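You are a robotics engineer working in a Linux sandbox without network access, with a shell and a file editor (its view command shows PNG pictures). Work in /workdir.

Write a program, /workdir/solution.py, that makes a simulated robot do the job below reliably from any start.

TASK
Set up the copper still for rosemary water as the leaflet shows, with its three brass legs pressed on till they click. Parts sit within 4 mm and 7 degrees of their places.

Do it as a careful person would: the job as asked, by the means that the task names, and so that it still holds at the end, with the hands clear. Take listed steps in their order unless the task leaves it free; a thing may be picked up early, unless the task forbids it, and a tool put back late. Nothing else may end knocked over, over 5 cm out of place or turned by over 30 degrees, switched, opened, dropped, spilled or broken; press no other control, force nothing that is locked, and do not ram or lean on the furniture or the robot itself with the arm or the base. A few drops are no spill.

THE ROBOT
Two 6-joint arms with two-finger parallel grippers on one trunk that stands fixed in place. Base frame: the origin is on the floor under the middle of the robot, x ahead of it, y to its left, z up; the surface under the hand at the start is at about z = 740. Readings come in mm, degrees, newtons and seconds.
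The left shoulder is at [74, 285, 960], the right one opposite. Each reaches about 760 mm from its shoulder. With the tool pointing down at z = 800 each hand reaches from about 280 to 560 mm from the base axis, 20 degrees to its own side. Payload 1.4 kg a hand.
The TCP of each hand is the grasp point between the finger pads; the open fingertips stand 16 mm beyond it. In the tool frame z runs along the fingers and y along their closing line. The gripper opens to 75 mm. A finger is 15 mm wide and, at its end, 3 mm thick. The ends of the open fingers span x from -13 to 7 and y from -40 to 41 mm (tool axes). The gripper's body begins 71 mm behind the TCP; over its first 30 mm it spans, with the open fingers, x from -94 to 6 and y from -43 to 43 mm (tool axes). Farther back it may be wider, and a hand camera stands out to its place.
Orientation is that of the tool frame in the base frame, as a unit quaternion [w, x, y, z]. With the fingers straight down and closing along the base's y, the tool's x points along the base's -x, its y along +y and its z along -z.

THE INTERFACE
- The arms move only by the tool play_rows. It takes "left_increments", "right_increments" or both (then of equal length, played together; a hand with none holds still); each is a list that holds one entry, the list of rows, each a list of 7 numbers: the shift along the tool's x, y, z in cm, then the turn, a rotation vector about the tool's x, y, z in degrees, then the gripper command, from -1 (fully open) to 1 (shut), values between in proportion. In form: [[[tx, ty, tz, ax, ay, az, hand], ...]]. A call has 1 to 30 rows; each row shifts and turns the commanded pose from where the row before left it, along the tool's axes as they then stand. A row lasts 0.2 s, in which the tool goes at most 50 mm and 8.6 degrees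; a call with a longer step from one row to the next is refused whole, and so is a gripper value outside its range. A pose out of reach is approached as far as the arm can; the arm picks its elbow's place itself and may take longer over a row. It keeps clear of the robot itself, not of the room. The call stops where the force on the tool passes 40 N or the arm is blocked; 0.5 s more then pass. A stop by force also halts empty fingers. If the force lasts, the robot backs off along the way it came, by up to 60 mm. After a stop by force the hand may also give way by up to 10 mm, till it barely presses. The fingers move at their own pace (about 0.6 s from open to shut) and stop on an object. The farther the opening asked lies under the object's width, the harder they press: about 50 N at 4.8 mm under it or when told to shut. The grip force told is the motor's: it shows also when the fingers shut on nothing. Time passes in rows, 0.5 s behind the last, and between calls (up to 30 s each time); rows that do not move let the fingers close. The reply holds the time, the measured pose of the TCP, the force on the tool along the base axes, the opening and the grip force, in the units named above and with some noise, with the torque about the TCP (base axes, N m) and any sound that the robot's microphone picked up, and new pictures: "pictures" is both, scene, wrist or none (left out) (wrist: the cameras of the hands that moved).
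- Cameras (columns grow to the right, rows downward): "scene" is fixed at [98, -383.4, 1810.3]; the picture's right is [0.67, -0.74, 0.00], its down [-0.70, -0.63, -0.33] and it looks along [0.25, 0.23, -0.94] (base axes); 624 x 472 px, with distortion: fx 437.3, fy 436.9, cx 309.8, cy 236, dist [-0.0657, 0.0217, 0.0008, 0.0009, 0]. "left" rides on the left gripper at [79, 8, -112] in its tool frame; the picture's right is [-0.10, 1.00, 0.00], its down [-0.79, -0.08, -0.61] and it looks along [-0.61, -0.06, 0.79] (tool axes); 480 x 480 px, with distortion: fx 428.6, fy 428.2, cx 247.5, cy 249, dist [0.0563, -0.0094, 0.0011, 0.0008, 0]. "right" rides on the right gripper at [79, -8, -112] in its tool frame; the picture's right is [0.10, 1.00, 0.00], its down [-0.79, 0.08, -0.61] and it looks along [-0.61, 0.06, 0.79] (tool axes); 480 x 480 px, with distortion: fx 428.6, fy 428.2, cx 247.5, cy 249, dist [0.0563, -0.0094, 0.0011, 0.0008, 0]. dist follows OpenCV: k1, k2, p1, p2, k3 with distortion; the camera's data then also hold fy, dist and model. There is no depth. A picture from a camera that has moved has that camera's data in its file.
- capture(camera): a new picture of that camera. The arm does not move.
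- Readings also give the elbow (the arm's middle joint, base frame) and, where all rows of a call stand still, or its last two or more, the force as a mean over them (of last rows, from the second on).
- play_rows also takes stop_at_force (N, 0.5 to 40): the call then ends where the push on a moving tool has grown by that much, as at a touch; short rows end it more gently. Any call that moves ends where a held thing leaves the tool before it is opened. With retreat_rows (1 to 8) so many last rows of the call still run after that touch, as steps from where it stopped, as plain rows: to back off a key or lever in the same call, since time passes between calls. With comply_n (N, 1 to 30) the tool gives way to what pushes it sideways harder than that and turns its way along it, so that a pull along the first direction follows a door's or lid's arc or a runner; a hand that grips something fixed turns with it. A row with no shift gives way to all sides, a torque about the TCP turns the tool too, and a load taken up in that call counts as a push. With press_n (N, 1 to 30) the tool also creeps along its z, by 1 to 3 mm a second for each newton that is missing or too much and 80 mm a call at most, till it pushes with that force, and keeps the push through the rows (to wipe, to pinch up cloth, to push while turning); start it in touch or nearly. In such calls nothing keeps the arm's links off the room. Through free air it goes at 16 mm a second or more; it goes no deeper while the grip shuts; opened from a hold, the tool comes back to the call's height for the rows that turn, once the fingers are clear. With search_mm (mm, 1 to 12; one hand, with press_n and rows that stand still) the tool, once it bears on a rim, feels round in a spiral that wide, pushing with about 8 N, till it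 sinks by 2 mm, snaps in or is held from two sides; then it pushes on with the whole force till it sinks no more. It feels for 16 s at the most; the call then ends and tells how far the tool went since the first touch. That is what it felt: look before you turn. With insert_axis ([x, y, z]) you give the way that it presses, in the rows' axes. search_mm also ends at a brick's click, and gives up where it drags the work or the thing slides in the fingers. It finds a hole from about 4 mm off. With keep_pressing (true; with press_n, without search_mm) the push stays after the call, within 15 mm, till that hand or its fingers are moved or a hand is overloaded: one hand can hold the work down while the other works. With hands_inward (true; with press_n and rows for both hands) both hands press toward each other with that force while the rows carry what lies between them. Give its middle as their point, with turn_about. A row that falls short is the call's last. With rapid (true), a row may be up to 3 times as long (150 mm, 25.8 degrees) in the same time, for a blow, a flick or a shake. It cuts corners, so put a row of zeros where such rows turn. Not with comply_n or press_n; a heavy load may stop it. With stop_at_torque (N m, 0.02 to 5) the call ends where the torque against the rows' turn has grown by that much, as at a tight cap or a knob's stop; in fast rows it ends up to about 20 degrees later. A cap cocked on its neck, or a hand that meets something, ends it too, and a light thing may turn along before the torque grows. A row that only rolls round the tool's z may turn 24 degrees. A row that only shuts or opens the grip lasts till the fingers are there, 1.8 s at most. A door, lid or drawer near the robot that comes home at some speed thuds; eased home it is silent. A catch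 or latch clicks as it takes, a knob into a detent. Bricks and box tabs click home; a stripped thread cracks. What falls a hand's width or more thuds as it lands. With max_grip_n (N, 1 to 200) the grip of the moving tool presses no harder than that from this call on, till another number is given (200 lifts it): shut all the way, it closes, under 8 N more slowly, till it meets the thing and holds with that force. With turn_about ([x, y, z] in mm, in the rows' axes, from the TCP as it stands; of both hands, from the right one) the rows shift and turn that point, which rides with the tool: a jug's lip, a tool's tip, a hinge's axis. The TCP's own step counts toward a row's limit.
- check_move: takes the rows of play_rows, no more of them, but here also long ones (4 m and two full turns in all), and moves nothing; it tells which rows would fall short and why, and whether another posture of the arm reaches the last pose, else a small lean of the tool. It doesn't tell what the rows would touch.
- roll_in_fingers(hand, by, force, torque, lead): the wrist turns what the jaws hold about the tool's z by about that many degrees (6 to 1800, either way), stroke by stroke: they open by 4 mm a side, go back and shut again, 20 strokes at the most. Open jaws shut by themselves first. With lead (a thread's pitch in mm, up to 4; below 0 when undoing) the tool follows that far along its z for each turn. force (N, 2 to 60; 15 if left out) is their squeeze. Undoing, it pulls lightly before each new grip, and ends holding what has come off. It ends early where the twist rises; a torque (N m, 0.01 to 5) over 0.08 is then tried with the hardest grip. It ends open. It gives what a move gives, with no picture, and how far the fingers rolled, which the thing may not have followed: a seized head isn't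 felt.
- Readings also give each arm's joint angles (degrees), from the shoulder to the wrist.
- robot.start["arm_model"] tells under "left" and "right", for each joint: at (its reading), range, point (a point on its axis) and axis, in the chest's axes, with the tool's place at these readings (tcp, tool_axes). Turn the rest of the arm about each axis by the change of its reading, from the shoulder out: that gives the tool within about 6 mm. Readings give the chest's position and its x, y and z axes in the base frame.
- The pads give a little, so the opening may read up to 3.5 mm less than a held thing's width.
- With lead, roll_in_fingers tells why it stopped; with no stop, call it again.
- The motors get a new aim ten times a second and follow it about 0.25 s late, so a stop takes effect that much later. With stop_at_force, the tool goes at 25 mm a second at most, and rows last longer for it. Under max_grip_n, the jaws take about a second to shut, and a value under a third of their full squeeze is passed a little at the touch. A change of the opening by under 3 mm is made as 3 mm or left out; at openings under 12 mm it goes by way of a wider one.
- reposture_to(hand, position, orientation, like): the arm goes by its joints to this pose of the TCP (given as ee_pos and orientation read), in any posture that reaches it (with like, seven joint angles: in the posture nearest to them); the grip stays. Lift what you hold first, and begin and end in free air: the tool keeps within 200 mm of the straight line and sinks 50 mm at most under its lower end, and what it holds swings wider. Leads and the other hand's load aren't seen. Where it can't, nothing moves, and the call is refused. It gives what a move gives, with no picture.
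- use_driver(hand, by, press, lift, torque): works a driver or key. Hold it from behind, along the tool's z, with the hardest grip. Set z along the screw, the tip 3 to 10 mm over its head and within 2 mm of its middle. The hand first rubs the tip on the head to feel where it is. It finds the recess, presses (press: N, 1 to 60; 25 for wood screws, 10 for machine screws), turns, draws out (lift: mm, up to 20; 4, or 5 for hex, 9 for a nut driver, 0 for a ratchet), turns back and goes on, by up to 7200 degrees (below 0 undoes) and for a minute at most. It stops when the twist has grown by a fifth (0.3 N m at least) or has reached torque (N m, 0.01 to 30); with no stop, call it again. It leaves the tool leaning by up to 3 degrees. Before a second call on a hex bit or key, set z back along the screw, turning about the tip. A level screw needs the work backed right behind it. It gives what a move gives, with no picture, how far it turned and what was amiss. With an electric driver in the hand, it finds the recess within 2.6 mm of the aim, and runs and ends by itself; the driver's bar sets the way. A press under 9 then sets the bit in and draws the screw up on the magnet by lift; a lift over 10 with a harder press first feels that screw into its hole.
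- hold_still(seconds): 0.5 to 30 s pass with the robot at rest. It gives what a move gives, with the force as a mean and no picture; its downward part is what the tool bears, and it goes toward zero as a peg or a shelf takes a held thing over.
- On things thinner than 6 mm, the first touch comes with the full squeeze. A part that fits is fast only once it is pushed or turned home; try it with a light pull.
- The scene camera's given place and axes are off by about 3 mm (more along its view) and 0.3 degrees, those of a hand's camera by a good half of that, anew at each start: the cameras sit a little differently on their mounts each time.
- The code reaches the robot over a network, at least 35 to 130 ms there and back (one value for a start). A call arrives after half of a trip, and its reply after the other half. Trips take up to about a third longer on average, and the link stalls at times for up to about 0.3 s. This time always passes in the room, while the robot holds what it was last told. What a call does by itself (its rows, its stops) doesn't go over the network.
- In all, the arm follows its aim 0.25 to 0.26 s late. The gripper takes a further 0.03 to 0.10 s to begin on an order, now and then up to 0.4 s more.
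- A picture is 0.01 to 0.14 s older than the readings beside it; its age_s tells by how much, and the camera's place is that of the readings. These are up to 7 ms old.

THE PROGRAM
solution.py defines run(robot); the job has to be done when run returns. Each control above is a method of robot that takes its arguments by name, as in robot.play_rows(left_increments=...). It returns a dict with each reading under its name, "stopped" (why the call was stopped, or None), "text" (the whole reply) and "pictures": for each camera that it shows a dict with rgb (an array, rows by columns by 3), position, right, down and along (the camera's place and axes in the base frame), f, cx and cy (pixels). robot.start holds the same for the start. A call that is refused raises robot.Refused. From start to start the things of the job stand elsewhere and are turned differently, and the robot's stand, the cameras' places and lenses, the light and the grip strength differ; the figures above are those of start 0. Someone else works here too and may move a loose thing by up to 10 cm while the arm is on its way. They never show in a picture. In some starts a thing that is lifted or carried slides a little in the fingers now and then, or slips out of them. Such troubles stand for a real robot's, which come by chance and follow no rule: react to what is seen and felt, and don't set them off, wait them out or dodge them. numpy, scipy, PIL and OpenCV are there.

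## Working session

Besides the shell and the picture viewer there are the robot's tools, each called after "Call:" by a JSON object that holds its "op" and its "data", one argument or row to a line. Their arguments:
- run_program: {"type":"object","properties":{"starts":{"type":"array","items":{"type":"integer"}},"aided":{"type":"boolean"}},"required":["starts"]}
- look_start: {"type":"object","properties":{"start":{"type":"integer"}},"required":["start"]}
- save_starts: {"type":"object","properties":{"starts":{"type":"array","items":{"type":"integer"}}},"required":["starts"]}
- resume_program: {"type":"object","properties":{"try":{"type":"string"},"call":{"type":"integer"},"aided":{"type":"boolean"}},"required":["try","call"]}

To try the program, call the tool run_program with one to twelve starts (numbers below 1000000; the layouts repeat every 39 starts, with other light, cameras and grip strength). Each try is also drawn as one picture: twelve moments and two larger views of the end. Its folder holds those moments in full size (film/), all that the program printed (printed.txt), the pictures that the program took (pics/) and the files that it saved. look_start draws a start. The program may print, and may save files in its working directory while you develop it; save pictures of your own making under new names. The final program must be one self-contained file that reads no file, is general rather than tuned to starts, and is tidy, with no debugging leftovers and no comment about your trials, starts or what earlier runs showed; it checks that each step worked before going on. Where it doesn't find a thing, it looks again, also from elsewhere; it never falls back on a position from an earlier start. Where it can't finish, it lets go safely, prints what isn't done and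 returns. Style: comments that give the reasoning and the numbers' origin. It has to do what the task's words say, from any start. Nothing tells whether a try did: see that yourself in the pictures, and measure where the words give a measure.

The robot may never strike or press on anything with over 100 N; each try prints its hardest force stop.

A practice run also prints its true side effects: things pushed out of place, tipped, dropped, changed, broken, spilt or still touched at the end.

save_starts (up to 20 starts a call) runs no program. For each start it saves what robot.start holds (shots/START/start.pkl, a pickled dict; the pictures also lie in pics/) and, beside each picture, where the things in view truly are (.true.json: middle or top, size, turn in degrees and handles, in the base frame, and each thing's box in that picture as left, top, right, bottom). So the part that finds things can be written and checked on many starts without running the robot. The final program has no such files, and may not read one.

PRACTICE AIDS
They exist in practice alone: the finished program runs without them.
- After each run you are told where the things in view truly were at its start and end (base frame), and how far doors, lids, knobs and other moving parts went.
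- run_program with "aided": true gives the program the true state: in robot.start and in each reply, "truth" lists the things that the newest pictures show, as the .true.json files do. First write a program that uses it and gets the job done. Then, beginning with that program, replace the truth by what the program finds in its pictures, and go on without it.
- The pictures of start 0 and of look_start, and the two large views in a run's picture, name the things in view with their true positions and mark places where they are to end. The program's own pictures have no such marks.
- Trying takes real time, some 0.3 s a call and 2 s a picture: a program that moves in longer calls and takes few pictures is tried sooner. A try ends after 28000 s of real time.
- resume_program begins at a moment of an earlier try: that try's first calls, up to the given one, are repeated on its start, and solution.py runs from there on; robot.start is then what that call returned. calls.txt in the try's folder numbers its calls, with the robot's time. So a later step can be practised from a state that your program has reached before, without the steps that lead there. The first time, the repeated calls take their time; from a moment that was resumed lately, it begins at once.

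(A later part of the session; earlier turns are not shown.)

```bash
cd /workdir && cat src/j_build.py
```

```text
# ----------------------------------------------------------------------------------------------
# Handling: taking a part up and putting it down.
# ----------------------------------------------------------------------------------------------
class Lost(Trouble):
    def __init__(self, *things):
        super().__init__(f"the {things[0].kind.name} is not where it was", doubtful=things)


class Handler(Surveyor):
    def approach(self, arm, thing, grasp, turn):
        """Look at a thing from well away, since someone may have moved it, then from the grasp's start.

        Gives the tool's pose for the grasp, in the thing's frame."""
        def costs():
            efforts = self.effort(arm, thing.pose @ tools, grasp.loose, 30, (thing,))
            return np.where(grasp.fits[:, turn], efforts + grasp.SKEW_COSTS, np.inf)

        def look(*things):
            picture = arm.picture()
            found.update(self.look(arm, *things, picture=picture))
            views.insert(0, View(picture, arm.camera.pose, self.in_view(arm, (thing,))))

        self.park(self.other(arm))
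        tools, found, views = grasp.tools[:, turn], {}, []
        ready = arm.solve(backed(thing.pose @ tools[costs().argmin()]))
        self.visit(arm, self.viewpoint(arm, thing.middle, (240, 290), (35, 50, 65, 80), without=(thing,),
                                       wish=lambda sight, q: norm(q - ready) / 25))
        near = [other for other in self.loose() if norm(other.middle - thing.middle) < 150]
        look(self.plinth, *near)
        if doubtful := [other for other in near if found.get(other) is False and other not in self.vouched]:
            raise Lost(*doubtful)
        if not np.isfinite(costs().min()):
            raise Trouble(f"the {thing.kind.name} lies otherwise than it seemed")
        tool = tools[costs().argmin()]
        way = arm.solve(np.stack([backed(thing.pose @ tool, back) for back in (0, 20, STANDOFF)]))
        arm.grip(self.widest(arm, way, grasp, (thing,)))
        self.travel(arm, way[-1])
        look(thing)
        if self.reconsider(thing, views):
            raise Trouble(f"the {thing.kind.name} lies otherwise than it seemed")
        if not found.get(thing):
            raise Lost(thing)
        return tool

    def reach(self, arm, thing, tool):
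        """Bring the open fingers round a thing, to within 2 mm (3 at the last); they have 4 to 8 a side."""
        lead = np.zeros(3)      # joints that hardly turn on the way in stay a little off
        for attempt in range(4):
            arm.glide(shifted(backed(thing.pose @ tool, 25), lead))
            arm.glide(shifted(thing.pose @ tool, lead), 4)
            if self.look(arm, thing).get(thing) is False:
                raise Lost(thing)
            miss = (thing.pose @ tool - arm.pose)[:3, 3]
            trace_("reach", miss)
            if norm(miss) < 2 + 0.4 * attempt:
                return
            lead = np.clip(lead + 0.5 * miss, -4, 4)
        raise Trouble(f"the fingers do not get round the {thing.kind.name}", mistaken=[thing])

    def fetch(self, arm, thing, grasp, turn, rise):
        """Grasp a thing and lift it by `rise`."""
        tool = self.approach(arm, thing, grasp, turn)
        try:
            self.reach(arm, thing, tool)
            arm.grip(0, thing.kind.squeeze)
            if not -4.5 < arm.width - grasp.width < 3:      # the pads give by up to 3.5 mm
                raise Trouble(f"the fingers shut to {arm.width:.0f} mm on the {thing.kind.name}", mistaken=[thing])
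        except Trouble:
            arm.grip(max(arm.opening, grasp.loose))
            arm.glide(backed(arm.pose))
            raise
        # The pads have centred what they hold between them, and set its axis along their faces.
        middle, local = apply(TURNS[turn], [0, grasp.offset, grasp.middle]), inv(arm.pose) @ thing.pose
        R = swing(local[:3, 2], local[:3, 2] * [1, 0, 1]) @ local[:3, :3]
        thing.home = thing.pose
        thing.reset(arm, pose(R, apply(local, middle) * [1, 0, 1] - R @ middle), [1.2, 0.7, 1.2, 2, 3, 2],
                    pose(R.T, middle))
        arm.load(thing, grasp)
        arm.glide(shifted(arm.pose, rise * Z), 4)
        arm.check_hold()
        self.look(arm, thing)

    def release(self, arm, bearers):
        """Let go, back off along the fingers, and see that the thing has stayed."""
        thing = arm.held
        arm.grip(self.widest(arm, np.array([arm.joints, arm.solve(backed(arm.pose))]), arm.grasp, (thing,)))
        arm.load(None)
        thing.attach(bearers[-1] if bearers else self.board)
        thing.doubt([1, 1, 1, 2, 2, thing.kind.folds / 2])
        arm.glide(backed(arm.pose), 4)
        if not self.look(arm, *bearers, thing).get(thing) and self.confirm([thing]):
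            raise Lost(thing)

    def set_down(self, arm, spot):
        thing = arm.held
        self.travel(arm, arm.solve(shifted(spot, 30 * Z) @ inv(thing.local)))
        arm.check_hold()
        self.look(arm, thing)
        arm.glide(shifted(spot, -2 * Z) @ inv(thing.local), 3, False)
        self.release(arm, [])

    def put_aside(self, arm):
        """Put the held part on a free spot or where it was; failing that, onto whatever is under it."""
        thing = arm.held
        resting = [spot @ turn for spot in self.spots(thing, thing.kind.rests()) for turn in TURNS] + [thing.home]
        for spots in resting, list(self.spots(thing, TURNS[:, :3, :3] @ thing.home[:3, :3])) or resting:
            costs = self.effort(arm, np.array(spots) @ inv(thing.local), arm.grasp.loose, 30, (thing,))
            if np.isfinite(costs.min()):
                with contextlib.suppress(NoWay):
                    return self.set_down(arm, spots[costs.argmin()])
        drops = np.arange(0, 400, 3)
        below = apply(thing.pose, thing.shape.skin) - drops[:, None, None] * Z
        arm.hoist(-drops[np.argmax(distance_to(self.scene((thing,)), below, 3).min(1) < 2)])
        self.release(arm, [])

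    def shift(self, thing):
        """Get a part that no grasp gets round into the open: moved in a pinch, or pushed by the shut fingers."""
        for arm, opening, tools in itertools.islice(self.shifts(thing), 6):
            trace_("shift", arm.side, opening, tools[0][:3, 3], tools[0][:3, 2], tools[0][:3, 1], tools[1][:3, 3], tools[-1][:3, 3])
            self.park(self.other(arm))
            arm.grip(opening, 15)
            start, *stops = inv(thing.pose) @ np.array(tools)
            if self.visit(arm, [arm.solve(backed(thing.pose @ start))]):
                self.look(arm, thing)
                with contextlib.suppress(Trouble):      # however far it gets, the part is sought anew
                    self.reach(arm, thing, start)
                    arm.grip(0, thing.kind.squeeze)
                    for stop in stops:
                        arm.glide(thing.pose @ stop, 3, False)
                arm.grip(opening, 15)
                return arm.glide(backed(arm.pose))


# ----------------------------------------------------------------------------------------------
# Seating a held part. The force that is read is mostly the joints' friction, so it cannot be felt
# for: its way down is rehearsed under both cameras, and its height then tells whether it went in.
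# ----------------------------------------------------------------------------------------------
class Fitting:
    def __init__(self, cell, arm, step):
        self.cell, self.arm, self.step, self.thing = cell, arm, step, arm.held
        self.bearers, self.eyes, self.misses = cell.bearers(step), [arm], collections.Counter()
        self.aside, self.lead, self.free = np.zeros(3), np.zeros(3), UPRIGHT
        folds = self.thing.kind.folds
        turns = TURNS[::len(TURNS) // folds if folds else 1]
        costs = cell.effort(arm, cell.seat(step) @ turns @ inv(self.thing.local), arm.grasp.loose, step.rise,
                            (self.thing,))
        if not np.isfinite(costs.min()):
            raise NoWay(f"the {step.name} cannot be seated as it is held")
        self.turn = turns[costs.argmin()]

    def at(self, height, lead=0):
        """The part's pose so far over its seat."""
        return shifted(self.cell.seat(self.step) @ self.turn, height * Z + self.aside + lead)

    def tool(self, height):
        return self.at(height) @ inv(self.thing.local)

    @property
    def height(self):
        return self.cell.off_seat(self.thing, self.step)[1]

    def watch(self, *eyes):
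        self.arm.check_hold()
        for eye in eyes or self.eyes:
            for thing, found in self.cell.look(eye, *self.bearers, self.thing).items():
                self.misses[thing] = 0 if found else self.misses[thing] + 1
        if gone := [thing for thing, count in self.misses.items() if count >= 4]:
            raise Lost(*gone)

    def present(self):
        """Hold the part over its seat, and let the other hand see both from low down, from two new sides."""
        def low_and_across(sight, q):
            return 2 * np.sum((sight[:, :2] @ np.array(sides).T) ** 2, 1) + 2 * sight[:, 2]

        cell, arm, helper = self.cell, self.arm, self.cell.other(self.arm)
        cell.travel(arm, arm.solve(self.tool(self.step.rise + 12)))
        arm.plumb(self.at(self.step.rise), UPRIGHT)
        self.watch()
        target = self.at(self.step.rise - 12)[:3, 3]
        sides = [unit((arm.camera.pose[:3, 3] - target)[:2])]
        with cell.avoiding(arm.body(arm.solve(self.tool(0))) + arm.body(arm.solve(backed(self.tool(0))))):
            for _ in range(2):
                helper.grip(Arm.OPEN)
                if cell.visit(helper, cell.viewpoint(helper, target, (200, 250, 310, 380), (12, 22, 34, 48),
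                                                     low_and_across, without=(self.thing, *self.bearers))):
                    sides.append(unit((helper.camera.pose[:3, 3] - target)[:2]))
                    self.eyes = [arm, helper]
                    self.watch(helper)

    def lift(self):
        self.arm.plumb(self.at(self.step.rise), UPRIGHT, 5, False)
        self.watch()

    def rehearse(self, first):
        """Come down to 3 mm over the mouth until that ends true, then go up to come the same way again."""
        arm, hover = self.arm, self.step.depth + 3
        for rehearsal in range(4):
            if arm.fit(arm.joints, self.at(hover), UPRIGHT)[1] > 0.6:
                arm.plumb(self.at(self.step.rise), UPRIGHT, 5)
                arm.trim(self.at(hover))
                if arm.fit(arm.joints, self.at(hover), UPRIGHT)[1] > 5:     # more than the cooler leaves the coil
                    raise NoWay(f"the {self.step.name} cannot be seated as it is held")
            arm.plumb(self.at(hover + 15), UPRIGHT, 5)
            # A joint that would hardly turn on the way down would only jerk: it stays too.
            turning = abs(arm.fit(arm.joints, self.at(0), UPRIGHT)[0] - arm.joints)[UPRIGHT]
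            self.free = [j for j, change in zip(UPRIGHT, turning) if change > 0.8 or change > turning.min()]
            learning = first and not rehearsal
            arm.plumb(self.at(hover, self.lead), self.free, learn=learning)
            if self.height > hover + 8:     # it has caught on a rim
                self.lift()
                continue
            # What the joints still trail goes into the next aim; half of it, where their lags just took it in.
            miss = (self.at(hover) - self.thing.pose)[:3, 3]
            outward = direction(heading(self.at(0)[:3, 3] - arm.parent.pose[:3, 3]))
            self.lead += (0.4 if learning else 0.8) * (outward * (outward @ miss) + miss * Z)
            self.lead = np.clip(self.lead, -5, [5, 5, 0])
            self.watch()
            sideways = arm.fit(arm.joints, self.at(hover), UPRIGHT)[1]
            trace_("hover", self.step.name, miss, outward @ miss, sideways, self.cell.off_seat(self.thing, self.step), self.free)
            if sideways < 0.7 + 0.15 * rehearsal and abs(outward @ miss) < 1.5:
                arm.plumb(self.at(hover + 15), self.free, 5)
                return True
        return False

    def lower(self):
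        """First only into the mouth: should it stand on the rim, the push (0.5 N a mm) stays light."""
        for height in (self.step.depth - 8, -2) if self.step.depth > 8 else (-2,):
            self.arm.plumb(self.at(height, self.lead), self.free, learn=False)
            trace_("down", height, (self.thing.pose - self.at(0))[:3, 3], self.cell.off_seat(self.thing, self.step), tuple(self.arm.reply[self.arm.side + "_force"]))
            for deeper in (1.5, 3):
                if self.height < max(height, 0) + 3:
                    break
                # The joints' friction keeps a chamfer from guiding the part: lead it to the middle.
                self.watch()
                miss = (self.at(0) - self.thing.pose)[:3, 3] * [1, 1, 0]
                self.arm.plumb(self.at(height + self.lead[2] - deeper, 0.5 * miss), [0] + UPRIGHT, 2, False)
                trace_("down", height, (self.thing.pose - self.at(0))[:3, 3], self.cell.off_seat(self.thing, self.step), tuple(self.arm.reply[self.arm.side + "_force"]))
            if self.height > max(height, 0) + 3.5:
                return

    def press(self):
        """A leg is pushed, harder each time, until it is heard to click; that takes about 15 N.
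        Any other part is pushed only if it sticks, and slides down the rest when it is let go."""
        for force in (19, 23, 27) if self.step.clicks else (15,) * bool(self.height > 2.5):
            if not self.arm.clicks:
                with contextlib.suppress(Trouble):
                    self.arm.push(-force * Z)
                trace_("press", force, self.arm.clicks)
        return self.arm.clicks > 0 or not self.step.clicks

    def make(self):
        if self.cell.engaged(self.thing, self.step) and self.press():
            return
        self.present()
        for attempt in range(6):
            # After two misses, try round about: some holes are out of sight.
            self.aside = 0.5 * np.sqrt(max(attempt - 1, 0)) * direction(self.cell.random.uniform(0, 360))
            if not self.rehearse(attempt == 0):
                continue
            self.lower()
            self.watch()
            trace_("seen", (self.thing.pose - self.at(0))[:3, 3], self.cell.off_seat(self.thing, self.step))
            if self.cell.engaged(self.thing, self.step) and self.press():
                return
            for bearer in self.bearers[1:]:     # the touch may have shifted it within its play
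                bearer.doubt([0.3, 0.3, 0, 0.2, 0.2, 0])
            self.lift()
        raise Trouble(f"the {self.step.name} does not go in")


# ----------------------------------------------------------------------------------------------
# The job
# ----------------------------------------------------------------------------------------------
# A pose that has no solution (out of reach, or a fit without data) ends a try like any trouble.
SETBACKS = (Trouble, ValueError)


class Builder(Handler):
    TRIES = 16          # for each step; a regrasp or a search takes one too

    def bearers(self, step):
        """What is worth sighting to know a seat: the plinth, then what rests on it."""
        return list(dict.fromkeys([self.plinth] + [self.placed[name] for name, _, _ in step.mates]))

    def seat(self, step):
        """The upright pose that brings the part's points nearest to their mates."""
        there = np.array([apply(self.placed[name].pose, point) for name, point, _ in step.mates])
        own = np.array([point for _, _, point in step.mates], float)
        a, b = ((points - points.mean(0)) @ [1, 1j, 0] for points in (own, there))
        R = about(Z, np.angle(np.vdot(a, b), deg=True))
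        return pose(R, there.mean(0) - R @ own.mean(0))

    def off_seat(self, thing, step):
        """How far (mm) a thing is beside and above its seat, and how far (degrees) it is tilted."""
        shift = thing.pose[:3, 3] - self.seat(step)[:3, 3]
        return norm(shift[:2]), shift[2], angle(thing.pose[:3, 2], Z)

    def engaged(self, thing, step):
        """Whether it is past the chamfer of each fit. If it sticks there, a pull would lift what bears it."""
        beside, _, tilt = self.off_seat(thing, step)
        heights = [((thing.pose - self.seat(step)) @ [*point, 1])[2] for _, _, point in step.mates]
        return beside < 5 and -3 < max(heights) < min(step.depth - 3, 5) and tilt < 7

    def sits(self, thing, step):
        """At this height it can only be in its fit, which leaves it a millimetre; the rest is the sight's error."""
        beside, height, tilt = self.off_seat(thing, step)
        return beside < 5 and abs(height) < 3 and tilt < 6

    def tick_off(self, thing, step):
        """The part sits. What lies under it is built in now, and is never to be pulled at again."""
        upright = pose(swing(thing.pose[:3, 2], Z) @ thing.pose[:3, :3], self.seat(step)[:3, 3])
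        thing.attach(self.bearers(step)[-1])
        if step.clicks:
            thing.reset(self.plinth, inv(self.plinth.pose) @ upright, [0.2, 0.2, 0.2, 0.3, 0.3, 0])
        thing.expect(upright, [0.6, 0.6, 1, 0.6, 0.6, 999])
        for other in self.placed.values():
            if other.kind.grips and np.all(abs(apply(inv(thing.pose), other.middle)[:2]) < thing.shape.high[:2]):
                other.fast = True
        self.placed[step.name] = thing

    def pick(self, step, loose, shunned):
        """Take up the handiest of the step's loose parts. Gives the arm, and a spot if it needs another grasp."""
        if not loose:
            self.locate([step.kind], self.plinth.middle)
            raise Trouble(f"the {step.name} was missing")
        plans = []
        for thing in loose:
            with contextlib.suppress(NoWay):
                cost, *plan = self.plan(thing, self.seat(step), step.rise, shunned)
                plans.append((cost + self.off_seat(thing, step)[0] / 100, thing, *plan))
        if not plans:
            self.shift(loose[0])
            raise Trouble(f"no hand can bring the {step.name} to its place", mistaken=loose[:1])
        _, thing, arm, grasp, turn, spot = min(plans, key=lambda plan: plan[0])
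        shunned.append((arm, grasp))
        trace_("plan", step.name, _, arm.side, grasp.pitch, grasp.width, turn, spot is not None, thing.middle)
        # What stands at the seat has to come out of it, unless a press may do; a leg there may even be fast.
        stays = self.engaged(thing, step) and (step.clicks or len(shunned) < 4)
        self.fetch(arm, thing, grasp, turn, 0 if stays else step.rise if self.off_seat(thing, step)[0] < 30 else 30)
        return arm, spot

    def place(self, arm, step):
        """Seat the held part, let go of it, and see that it sits."""
        thing = arm.held
        try:
            Fitting(self, arm, step).make()
        except Trouble as trouble:
            beside, height, _ = self.off_seat(thing, step)
            if beside < 20 and height < step.rise - 5 and arm.width > Arm.EMPTY:
                arm.hoist(step.rise - height)
            arm.failures += 1
            if isinstance(trouble, NoWay):      # another grasp will do better
                self.put_aside(arm)
            elif arm.failures > 2 and arm.width > Arm.EMPTY:        # it may even be held the wrong way round
                self.put_aside(arm)
                trouble.mistaken.append(thing)
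            raise
        if step.clicks:     # it is one piece with the plinth now, whatever happens next
            thing.fast, self.placed[step.name] = True, thing
        self.release(arm, self.bearers(step))
        trace_("released", step.name, self.off_seat(thing, step))
        if not (thing.fast or self.sits(thing, step)):
            raise Lost(thing)
        self.tick_off(thing, step)

    def perform(self, step, shunned):
        """Bring a step's part nearer to its seat, from whatever state the last try has left."""
        loose = [thing for thing in self.loose() if thing.kind is step.kind]
        for thing in loose:
            if thing.parent not in self.arms and self.sits(thing, step) and not step.clicks:
                return self.tick_off(thing, step)
        holding = [(arm, None) for arm in self.arms if arm.held]
        arm, spot = holding[0] if holding else self.pick(step, loose, shunned)
        if spot is not None:
            self.set_down(arm, spot)
        elif arm.held.kind is step.kind:
            self.place(arm, step)
        else:
            self.put_aside(arm)

    def recover(self, step, doubtful, lost):
        """Find out how things stand after a trouble."""
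        for arm in self.arms:
            if thing := arm.held:
                arm.stay(6)         # the fingers need a second to shut on nothing
                if arm.width > Arm.EMPTY:
                    if thing in doubtful:
                        doubtful.remove(thing)
                        thing.doubt([8, 8, 8, 15, 15, 5 * thing.kind.folds], pose(p=arm.grasp.middle * Z))
                    continue
                arm.load(None)
                arm.grip(arm.width + 20)
                # It has dropped: into its seat if it was over that, else anywhere, and may have hit others.
                doubtful += [other for other in self.things
                             if other.kind.grips and norm((other.middle - thing.middle)[:2]) < 150]
                if thing.kind is step.kind and self.off_seat(thing, step)[0] < 15:
                    thing.reset(None, self.seat(step), [3, 3, 2, 4, 4, thing.kind.folds])
                else:
                    thing.attach(self.board)
                    lost.append(thing)
        self.things = [thing for thing in self.things if thing not in lost]
        doubtful = [thing for thing in dict.fromkeys(doubtful) if thing in self.things]
        # A placed part that is in doubt counts as loose, until it is seen to sit.
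        self.placed = {name: thing for name, thing in self.placed.items()
                       if thing.fast or thing is self.plinth or thing not in doubtful}
        for thing in self.confirm(doubtful):
            if thing is self.plinth:
                self.follow_plinth()
            else:
                self.things.remove(thing)
                lost.append(thing)
        self.vouched = doubtful
        if lost and not any(arm.held for arm in self.arms):
            self.locate([thing.kind for thing in lost], lost[0].middle)

    def undone(self):
        return [step for step in STEPS if step.name not in self.placed]

    def build(self):
        """The steps in order; after any trouble, see how things stand and go on from there."""
        shunned, tries = {step: [] for step in STEPS}, collections.Counter()
        while self.undone() and tries[step := self.undone()[0]] < self.TRIES:
            tries[step] += 1
            try:
                if not self.surveyed:
                    self.survey()
                self.perform(step, shunned[step])
            except SETBACKS as setback:
                print(f"{step.name}: {setback}")
                trace_("TROUBLE", setback)
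                trouble = setback if isinstance(setback, Trouble) else Trouble(setback)
                with contextlib.suppress(*SETBACKS):
                    self.recover(step, trouble.doubtful, trouble.mistaken)

    def finish(self):
        """Put down whatever is still held, and take the hands away."""
        for arm in self.arms:
            with contextlib.suppress(*SETBACKS):
                if arm.held:
                    self.put_aside(arm)
        for arm in self.arms:
            with contextlib.suppress(*SETBACKS):
                self.park(arm)


def run(robot):
    builder = Builder(robot)
    builder.build()
    builder.finish()
    undone = ", ".join(step.name for step in builder.undone())
    print(f"Not in place: {undone}." if undone else "The still is set up.")
```

```bash
cd /workdir && cat src/g_cell.py src/e_belief.py
```

```text
# ----------------------------------------------------------------------------------------------
# The cell: both arms and all things; looking at them and moving among them.
# ----------------------------------------------------------------------------------------------
class NoWay(Trouble):
    """A move could not be planned; nothing has moved."""


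class Thing(Frame):
    def __init__(self, belief, kind, T, spread):
        super().__init__(belief, None, T, spread)
        self.kind, self.shape = kind, kind.shape
        self.fast, self.home = False, T         # whether it is built in; where it was last taken up

    @property
    def middle(self):
        return apply(self.pose, self.shape.centre)


class Cell:
    MARGIN = 25         # mm kept free on the way: the arm strays by up to 10 mm, things are known to 5

    def __init__(self, robot):
        self.belief, self.things, self.board, self.plinth = Belief(), [], None, None
        self.arms = [Arm(robot, self.belief, side) for side in ("left", "right")]
        self.placed, self.keep_out, self.surveyed = {}, [], False
        self.vouched = []       # things that were just looked at from several sides
        self.random = np.random.default_rng(0)

    def other(self, arm):
        return self.arms[arm is self.arms[0]]

    def add(self, kind, T, spread):
        self.things.append(Thing(self.belief, kind, T, spread))
        return self.things[-1]

    def loose(self):
        return [thing for thing in self.things if thing.kind.grips and thing not in self.placed.values()]

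    def scene(self, without=()):
        """(shape, pose) of the table and all that is on it, but for some things."""
        return [(t.shape, t.pose) for t in self.things if t not in without] + (
            [(TABLE_SHAPE, self.board.pose)] if self.board else [])

    def surroundings(self):
        return [(STAND, np.eye(4)), (AROUND, self.board.pose) if self.board else (FAR_HALF, np.eye(4))]

    def fixed(self, without=()):
        return self.scene(without) + self.surroundings()

    def in_view(self, arm, without=()):
        return self.scene(without) + [(STAND, np.eye(4))] + self.other(arm).body()

    def obstacles(self, arm):
        return self.fixed((arm.held,)) + self.other(arm).body() + self.keep_out

    @contextlib.contextmanager
    def avoiding(self, scene):
        """For a while, keep clear of these shapes too."""
        before, self.keep_out = self.keep_out, self.keep_out + scene
        try:
            yield
        finally:
            self.keep_out = before

    # ---- seeing ----
    def sight(self, arm, picture, thing):
        to_camera, cov = inv(arm.camera.pose), self.belief.relation(thing, arm.camera)[1]
        riders = [other for other in self.placed.values() if other is not thing] * (thing is self.plinth)
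        others = [(shape, to_camera @ T) for shape, T in self.in_view(arm, (thing, *riders))]
        fit = functools.partial(Sighting, picture, thing.shape, to_camera @ thing.pose, cov, others,
                                [(rider.shape, inv(thing.pose) @ rider.pose) for rider in riders])
        best = fit()
        for _ in range(3):      # from far off a fit can catch on a part of the outline only
            if best.visible and best.quality < 0.62 and best.doubt > 2.5:
                best = max(best, fit(self.random.multivariate_normal(np.zeros(6), cov)), key=lambda s: s.quality)
        return best

    def accept(self, arm, thing, sighting):
        self.belief.learn(thing, arm.camera, sighting.pose, sighting.information)

    def look(self, arm, *things, picture=None):
        """Learn from a new picture. Tells for each thing that is in view whether it was found."""
        picture, found = picture or arm.picture(), {}
        for thing in things:
            sighting = self.sight(arm, picture, thing)
            if not sighting.visible:
                continue
            # A few edges fit somewhere by chance: they are only believed where they were expected.
            edges, placed = len(sighting.outline), thing in self.placed.values()
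            pinned = placed and (edges < 80 or found.get(self.plinth))
            if (sighting.quality < 0.45 or sighting.surprise > 25) and not pinned:
                # It may have slipped or been pushed, a placed one with the plinth: believed if it fits clearly better.
                before = self.belief.cov.copy()
                if placed:
                    self.plinth.doubt([6, 6, 0, 0, 0, 3])
                else:
                    thing.doubt([5, 5, 4, 7, 7, 7 * thing.kind.folds / 3], pose(p=thing.shape.centre))
                moved = self.sight(arm, picture, thing)
                chance = (1 + placed) * edges ** -0.5 if sighting.surprise < 25 else -0.02
                if moved.quality > max(sighting.quality + chance, 0.44):
                    sighting = moved
                else:
                    self.belief.cov = before
            few = edges < 3 * Sighting.FEWEST
            if sighting.quality > (0.45 if few else 0.33) and sighting.surprise < (12 if few else 40):
                self.accept(arm, thing, sighting)
                found[thing] = True
            elif (sighting.quality < 0.23 or sighting.surprise >= 40) and not few and not thing.fast:
                found[thing] = False
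        return found

    # ---- keeping clear ----
    def balls(self, arm, q, opening, load=False):
        T, points, axes = forward(q)
        hand = hand_balls(round(opening))
        if load and arm.held:
            skin = apply(arm.held.local, arm.held.shape.skin)
            hand = np.r_[hand, np.c_[skin, np.full(len(skin), 2)]]
        links, radii = link_balls(points, axes)
        centres = np.concatenate([apply(T, hand[:, :3]), links], -2)
        return apply(arm.parent.pose, centres), np.r_[hand[:, 3], radii]

    def clearance(self, arm, q, scene, opening=None, load=False, reach=MARGIN):
        """The least gap (up to `reach`) between the arm and the scene, for each row of joint angles."""
        centres, radii = self.balls(arm, q, arm.width if opening is None else opening, load)
        gaps = np.full(len(q), float(reach))
        for group in (radii <= 12, (radii > 12) & (radii < 35), radii >= 35):
            free = distance_to(scene, centres[:, group], reach + radii[group].max()) - radii[group]
            gaps = np.minimum(gaps, free.min(1))
        # The hand's plate and camera against the arm's own links, which it comes near to by design.
        hand, links = (radii > 12) & (radii < 30), slice(-10, -2)
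        own = norm(centres[:, hand, None] - centres[:, None, links]) - radii[hand, None] - radii[links]
        return np.minimum(gaps, 3 * own.min((1, 2)))

    def route(self, arm, goal):
        """Joint angles to pass on a clear way to `goal`, the shortest through a random road map."""
        if arm.slack(goal) < 0:
            raise NoWay(f"the {arm.side} arm does not reach")
        scene, ends = self.obstacles(arm), np.array([arm.joints, goal])
        marks = np.array([[0, 0, 0], [80, 0, -110], [-44, 0, -240]])        # fingers, camera, wrist
        tight = self.clearance(arm, ends, scene, load=True) - 1.5
        end_marks = apply(arm.tool_at(ends), marks)

        def lowest(q):
            centres, radii = self.balls(arm, q, arm.width, load=True)
            return (centres[..., 2] - radii).min(1)

        def clear(q):
            # Close to either end the way may be as tight and as low as that end is.
            away = apply(arm.tool_at(q), marks)[:, None] - end_marks
            needed = np.minimum((tight + 0.2 * norm(away).max(-1)).min(1), margin - 1)
            floor = np.minimum((low + np.maximum(norm(away[..., 0, :2]) - 50, 0)).min(1), height)
            return (self.clearance(arm, q, scene, load=True) >= needed) & (lowest(q) >= floor)

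        def length(a, b):
            return norm((a - b) * [7, 7, 5, 4, 3, 2])       # about mm for each degree

        tools, low = arm.tool_at(ends), lowest(ends) - 5
        exits = arm.solve(np.concatenate([shifted(tools @ on(0, 0, -back), up * Z)
                                          for back, up in ((0, 50), (0, 110), (0, 170), (50, 0), (50, 60), (100, 60))]))
        exits = exits[arm.slack(exits) > 3]
        # A part may have been moved unseen, so ways that pass over the tallest one come first.
        for count, margin, height in ((0, self.MARGIN, 845), (60, self.MARGIN, 845), (60, self.MARGIN, 0),
                                      (80, 17, 0), (200, 11, 0)):
            share = self.random.choice([0, 0, 0.25, 0.5, 0.75, 1, 1], (count, 1))
            size = self.random.uniform(0.15, 1.3, (count, 1))
            change = size * self.random.normal([0, -28, 5, 0, 0, 0], [12, 14, 22, 16, 8, 10], (count, 6))
            change[:, 3] -= change[:, 1] + change[:, 2]         # the tool keeps about its pitch
            nodes = np.r_[exits, np.clip(ends[0] + share * (goal - ends[0]) + change, LOW + 8, HIGH - 8)]
            nodes = np.r_[ends, nodes[clear(nodes)]] if count else ends
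            costs, checked = length(nodes[:, None], nodes) + 60, set()
            for _ in range(1 + 2 * count):
                before, way = dijkstra(costs, indices=0, return_predecessors=True)[1], [1]
                while way[0] > 0:
                    way.insert(0, before[way[0]])
                if way[0] < 0:
                    break
                for a, b in set(zip(way, way[1:])) - checked:
                    between = np.linspace(nodes[a], nodes[b], 4 + int(length(nodes[a], nodes[b]) / 14))[1:-1]
                    if not clear(between).all():
                        costs[a, b] = costs[b, a] = 0
                        break
                    checked.add((a, b))
                else:
                    return nodes[way[1:]]
        raise NoWay(f"no clear way for the {arm.side} arm")

    def travel(self, arm, goal):
        for q in self.route(arm, goal):
            arm.swing_to(q, 32 if arm.held else 45)
        arm.restate(inverse(arm.aim))

    def widest(self, arm, q, grasp, without):
        """The opening for a grasp at these joint angles: wide, unless that gets near something."""
        openings = np.linspace(grasp.loose, grasp.gape, 3)
        gaps = [self.clearance(arm, q, self.fixed(without), opening, reach=5).min() for opening in openings]
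        return openings[np.argmax(gaps + openings / 8)]

    def park(self, arm):
        """Folded back over its own side of the platform, out of the other arm's way."""
        goal = np.array([15.0 if arm.side == "left" else -15.0, -15, 95, 70, 90, 0])
        if abs(arm.joints - goal).max() > 3:
            self.travel(arm, goal)

    def viewpoint(self, arm, target, distances, elevations, wish=lambda sight, q: 0, without=(), spins=(0,)):
        """Joint angles from which the camera sees `target` in the half that the fingers leave free.

        `wish` gives a cost for each direction from the target to the camera and its joint angles."""
        azimuth, elevation, distance, spin = grid(np.arange(0, 360, 12), elevations, distances, spins)
        sight = direction(azimuth, elevation)
        ray = arm.camera.local[:3, :3] @ arm.lens.rays(arm.lens.size * [0.5, 0.33])
        level = pose(about(Z, azimuth + 180) @ about(Y, elevation - 90) @ DOWN @ about(Z, spin) @ swing(ray, Z),
                     target + distance[:, None] * sight)
        q = arm.solve(level @ pose(p=-arm.camera.local[:3, 3]))
        cost = wish(sight, q) + distance / 100 + norm(q - arm.joints) / 200 + np.maximum(12 - arm.slack(q), 0) / 6
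        around = [(shape, shifted(T, -target)) for shape, T in self.in_view(arm, without)]
        blocked = np.mean([trace(around, direction(azimuth + by, elevation))[0] < distance for by in (-6, 0, 6)], 0)
        order = [i for i in np.argsort(cost + 6 * blocked) if arm.slack(q[i]) > 7]
        scene = self.obstacles(arm)
        for first in range(0, len(order), 40):
            some = order[first:first + 40]
            for i in np.array(some)[self.clearance(arm, q[some], scene, load=True) > self.MARGIN - 5]:
                yield q[i]

    def visit(self, arm, choices):
        """Go to the first of these joint angles that there is a way to."""
        for q in itertools.islice(choices, 4):
            with contextlib.suppress(NoWay):
                self.travel(arm, q)
                return True
        return False


# ----------------------------------------------------------------------------------------------
# What is known: one Kalman filter over the errors of both arms, their cameras and all things.
# The readings are off by degrees, but by a few fixed causes, which sightings of the plinth reveal.
# ----------------------------------------------------------------------------------------------
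class Belief:
    def __init__(self):
        self.cov, self.members = np.zeros((0, 0)), []

    def add(self, member, spread):
        self.members.append(member)
        self.cov = block_diag(self.cov, np.diag(np.square(spread)))
        return np.arange(len(self.cov) - len(spread), len(self.cov))

    def relation(self, seen, viewer, offset=np.eye(4)):
        """The matrix from all errors to the step of `seen` against `viewer`, and its covariance."""
        G = adjoint(inv(seen.pose @ offset)) @ (seen.jacobian() - viewer.jacobian())
        return G, G @ self.cov @ G.T + 1e-6 * np.eye(6)

    def learn(self, seen, viewer, found, information):
        """Take in that `seen` is now thought to be at `found` in the viewer's frame."""
        G, S = self.relation(seen, viewer)
        PG = self.cov @ G.T
        for _ in range(3):      # repeated, since a first correction of degrees is not quite linear
            errors = PG @ np.linalg.solve(S, gap(inv(viewer.pose) @ seen.pose, found))
            for member in self.members:
                member.absorb(errors[member.slots])
        self.cov -= PG @ np.linalg.solve(np.eye(6) + information @ S, information) @ PG.T
        self.cov = (self.cov + self.cov.T) / 2


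class Frame:
    """An uncertain pose that rides on a parent frame, or stands in the room (parent None)."""

    def __init__(self, belief, parent, local, spread):
        self.belief, self.parent, self.local = belief, parent, local
        self.slots = belief.add(self, spread)

    @property
    def pose(self):
        return self.local if self.parent is None else self.parent.pose @ self.local

    def jacobian(self):
        """The step of the room's frame that moves this one as each error does."""
        J = np.zeros((6, len(self.belief.cov))) if self.parent is None else self.parent.jacobian()
        J[:, self.slots] += adjoint(self.pose)
        return J

    def absorb(self, step):
        self.local = stepped(self.local, step)

    def doubt(self, spread, at=np.eye(4)):
        """It may have moved by about this step, counted in the frame `at` that rides on it."""
        A = adjoint(at) * spread
        self.belief.cov[np.ix_(self.slots, self.slots)] += A @ A.T

    def reset(self, parent, local, spread, at=np.eye(4)):
        self.parent, self.local = parent, local
        self.belief.cov[self.slots], self.belief.cov[:, self.slots] = 0, 0
        self.doubt(spread, at)

    def expect(self, T, spread):
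        """Take in that it must lie within about this step of T."""
        information = np.diag(np.square(spread, dtype=float) ** -1)
        prior = np.linalg.inv(self.belief.relation(self, self.parent)[1])
        step = np.linalg.solve(information + prior, information @ gap(self.pose, T))
        self.belief.learn(self, self.parent, stepped(self.local, step), information)

    def attach(self, parent):
        """From now on ride on `parent`, staying where it is."""
        F = np.eye(len(self.belief.cov))
        F[self.slots] = self.belief.relation(self, parent)[0]
        self.belief.cov = F @ self.belief.cov @ F.T
        self.parent, self.local = parent, inv(parent.pose) @ self.pose
```

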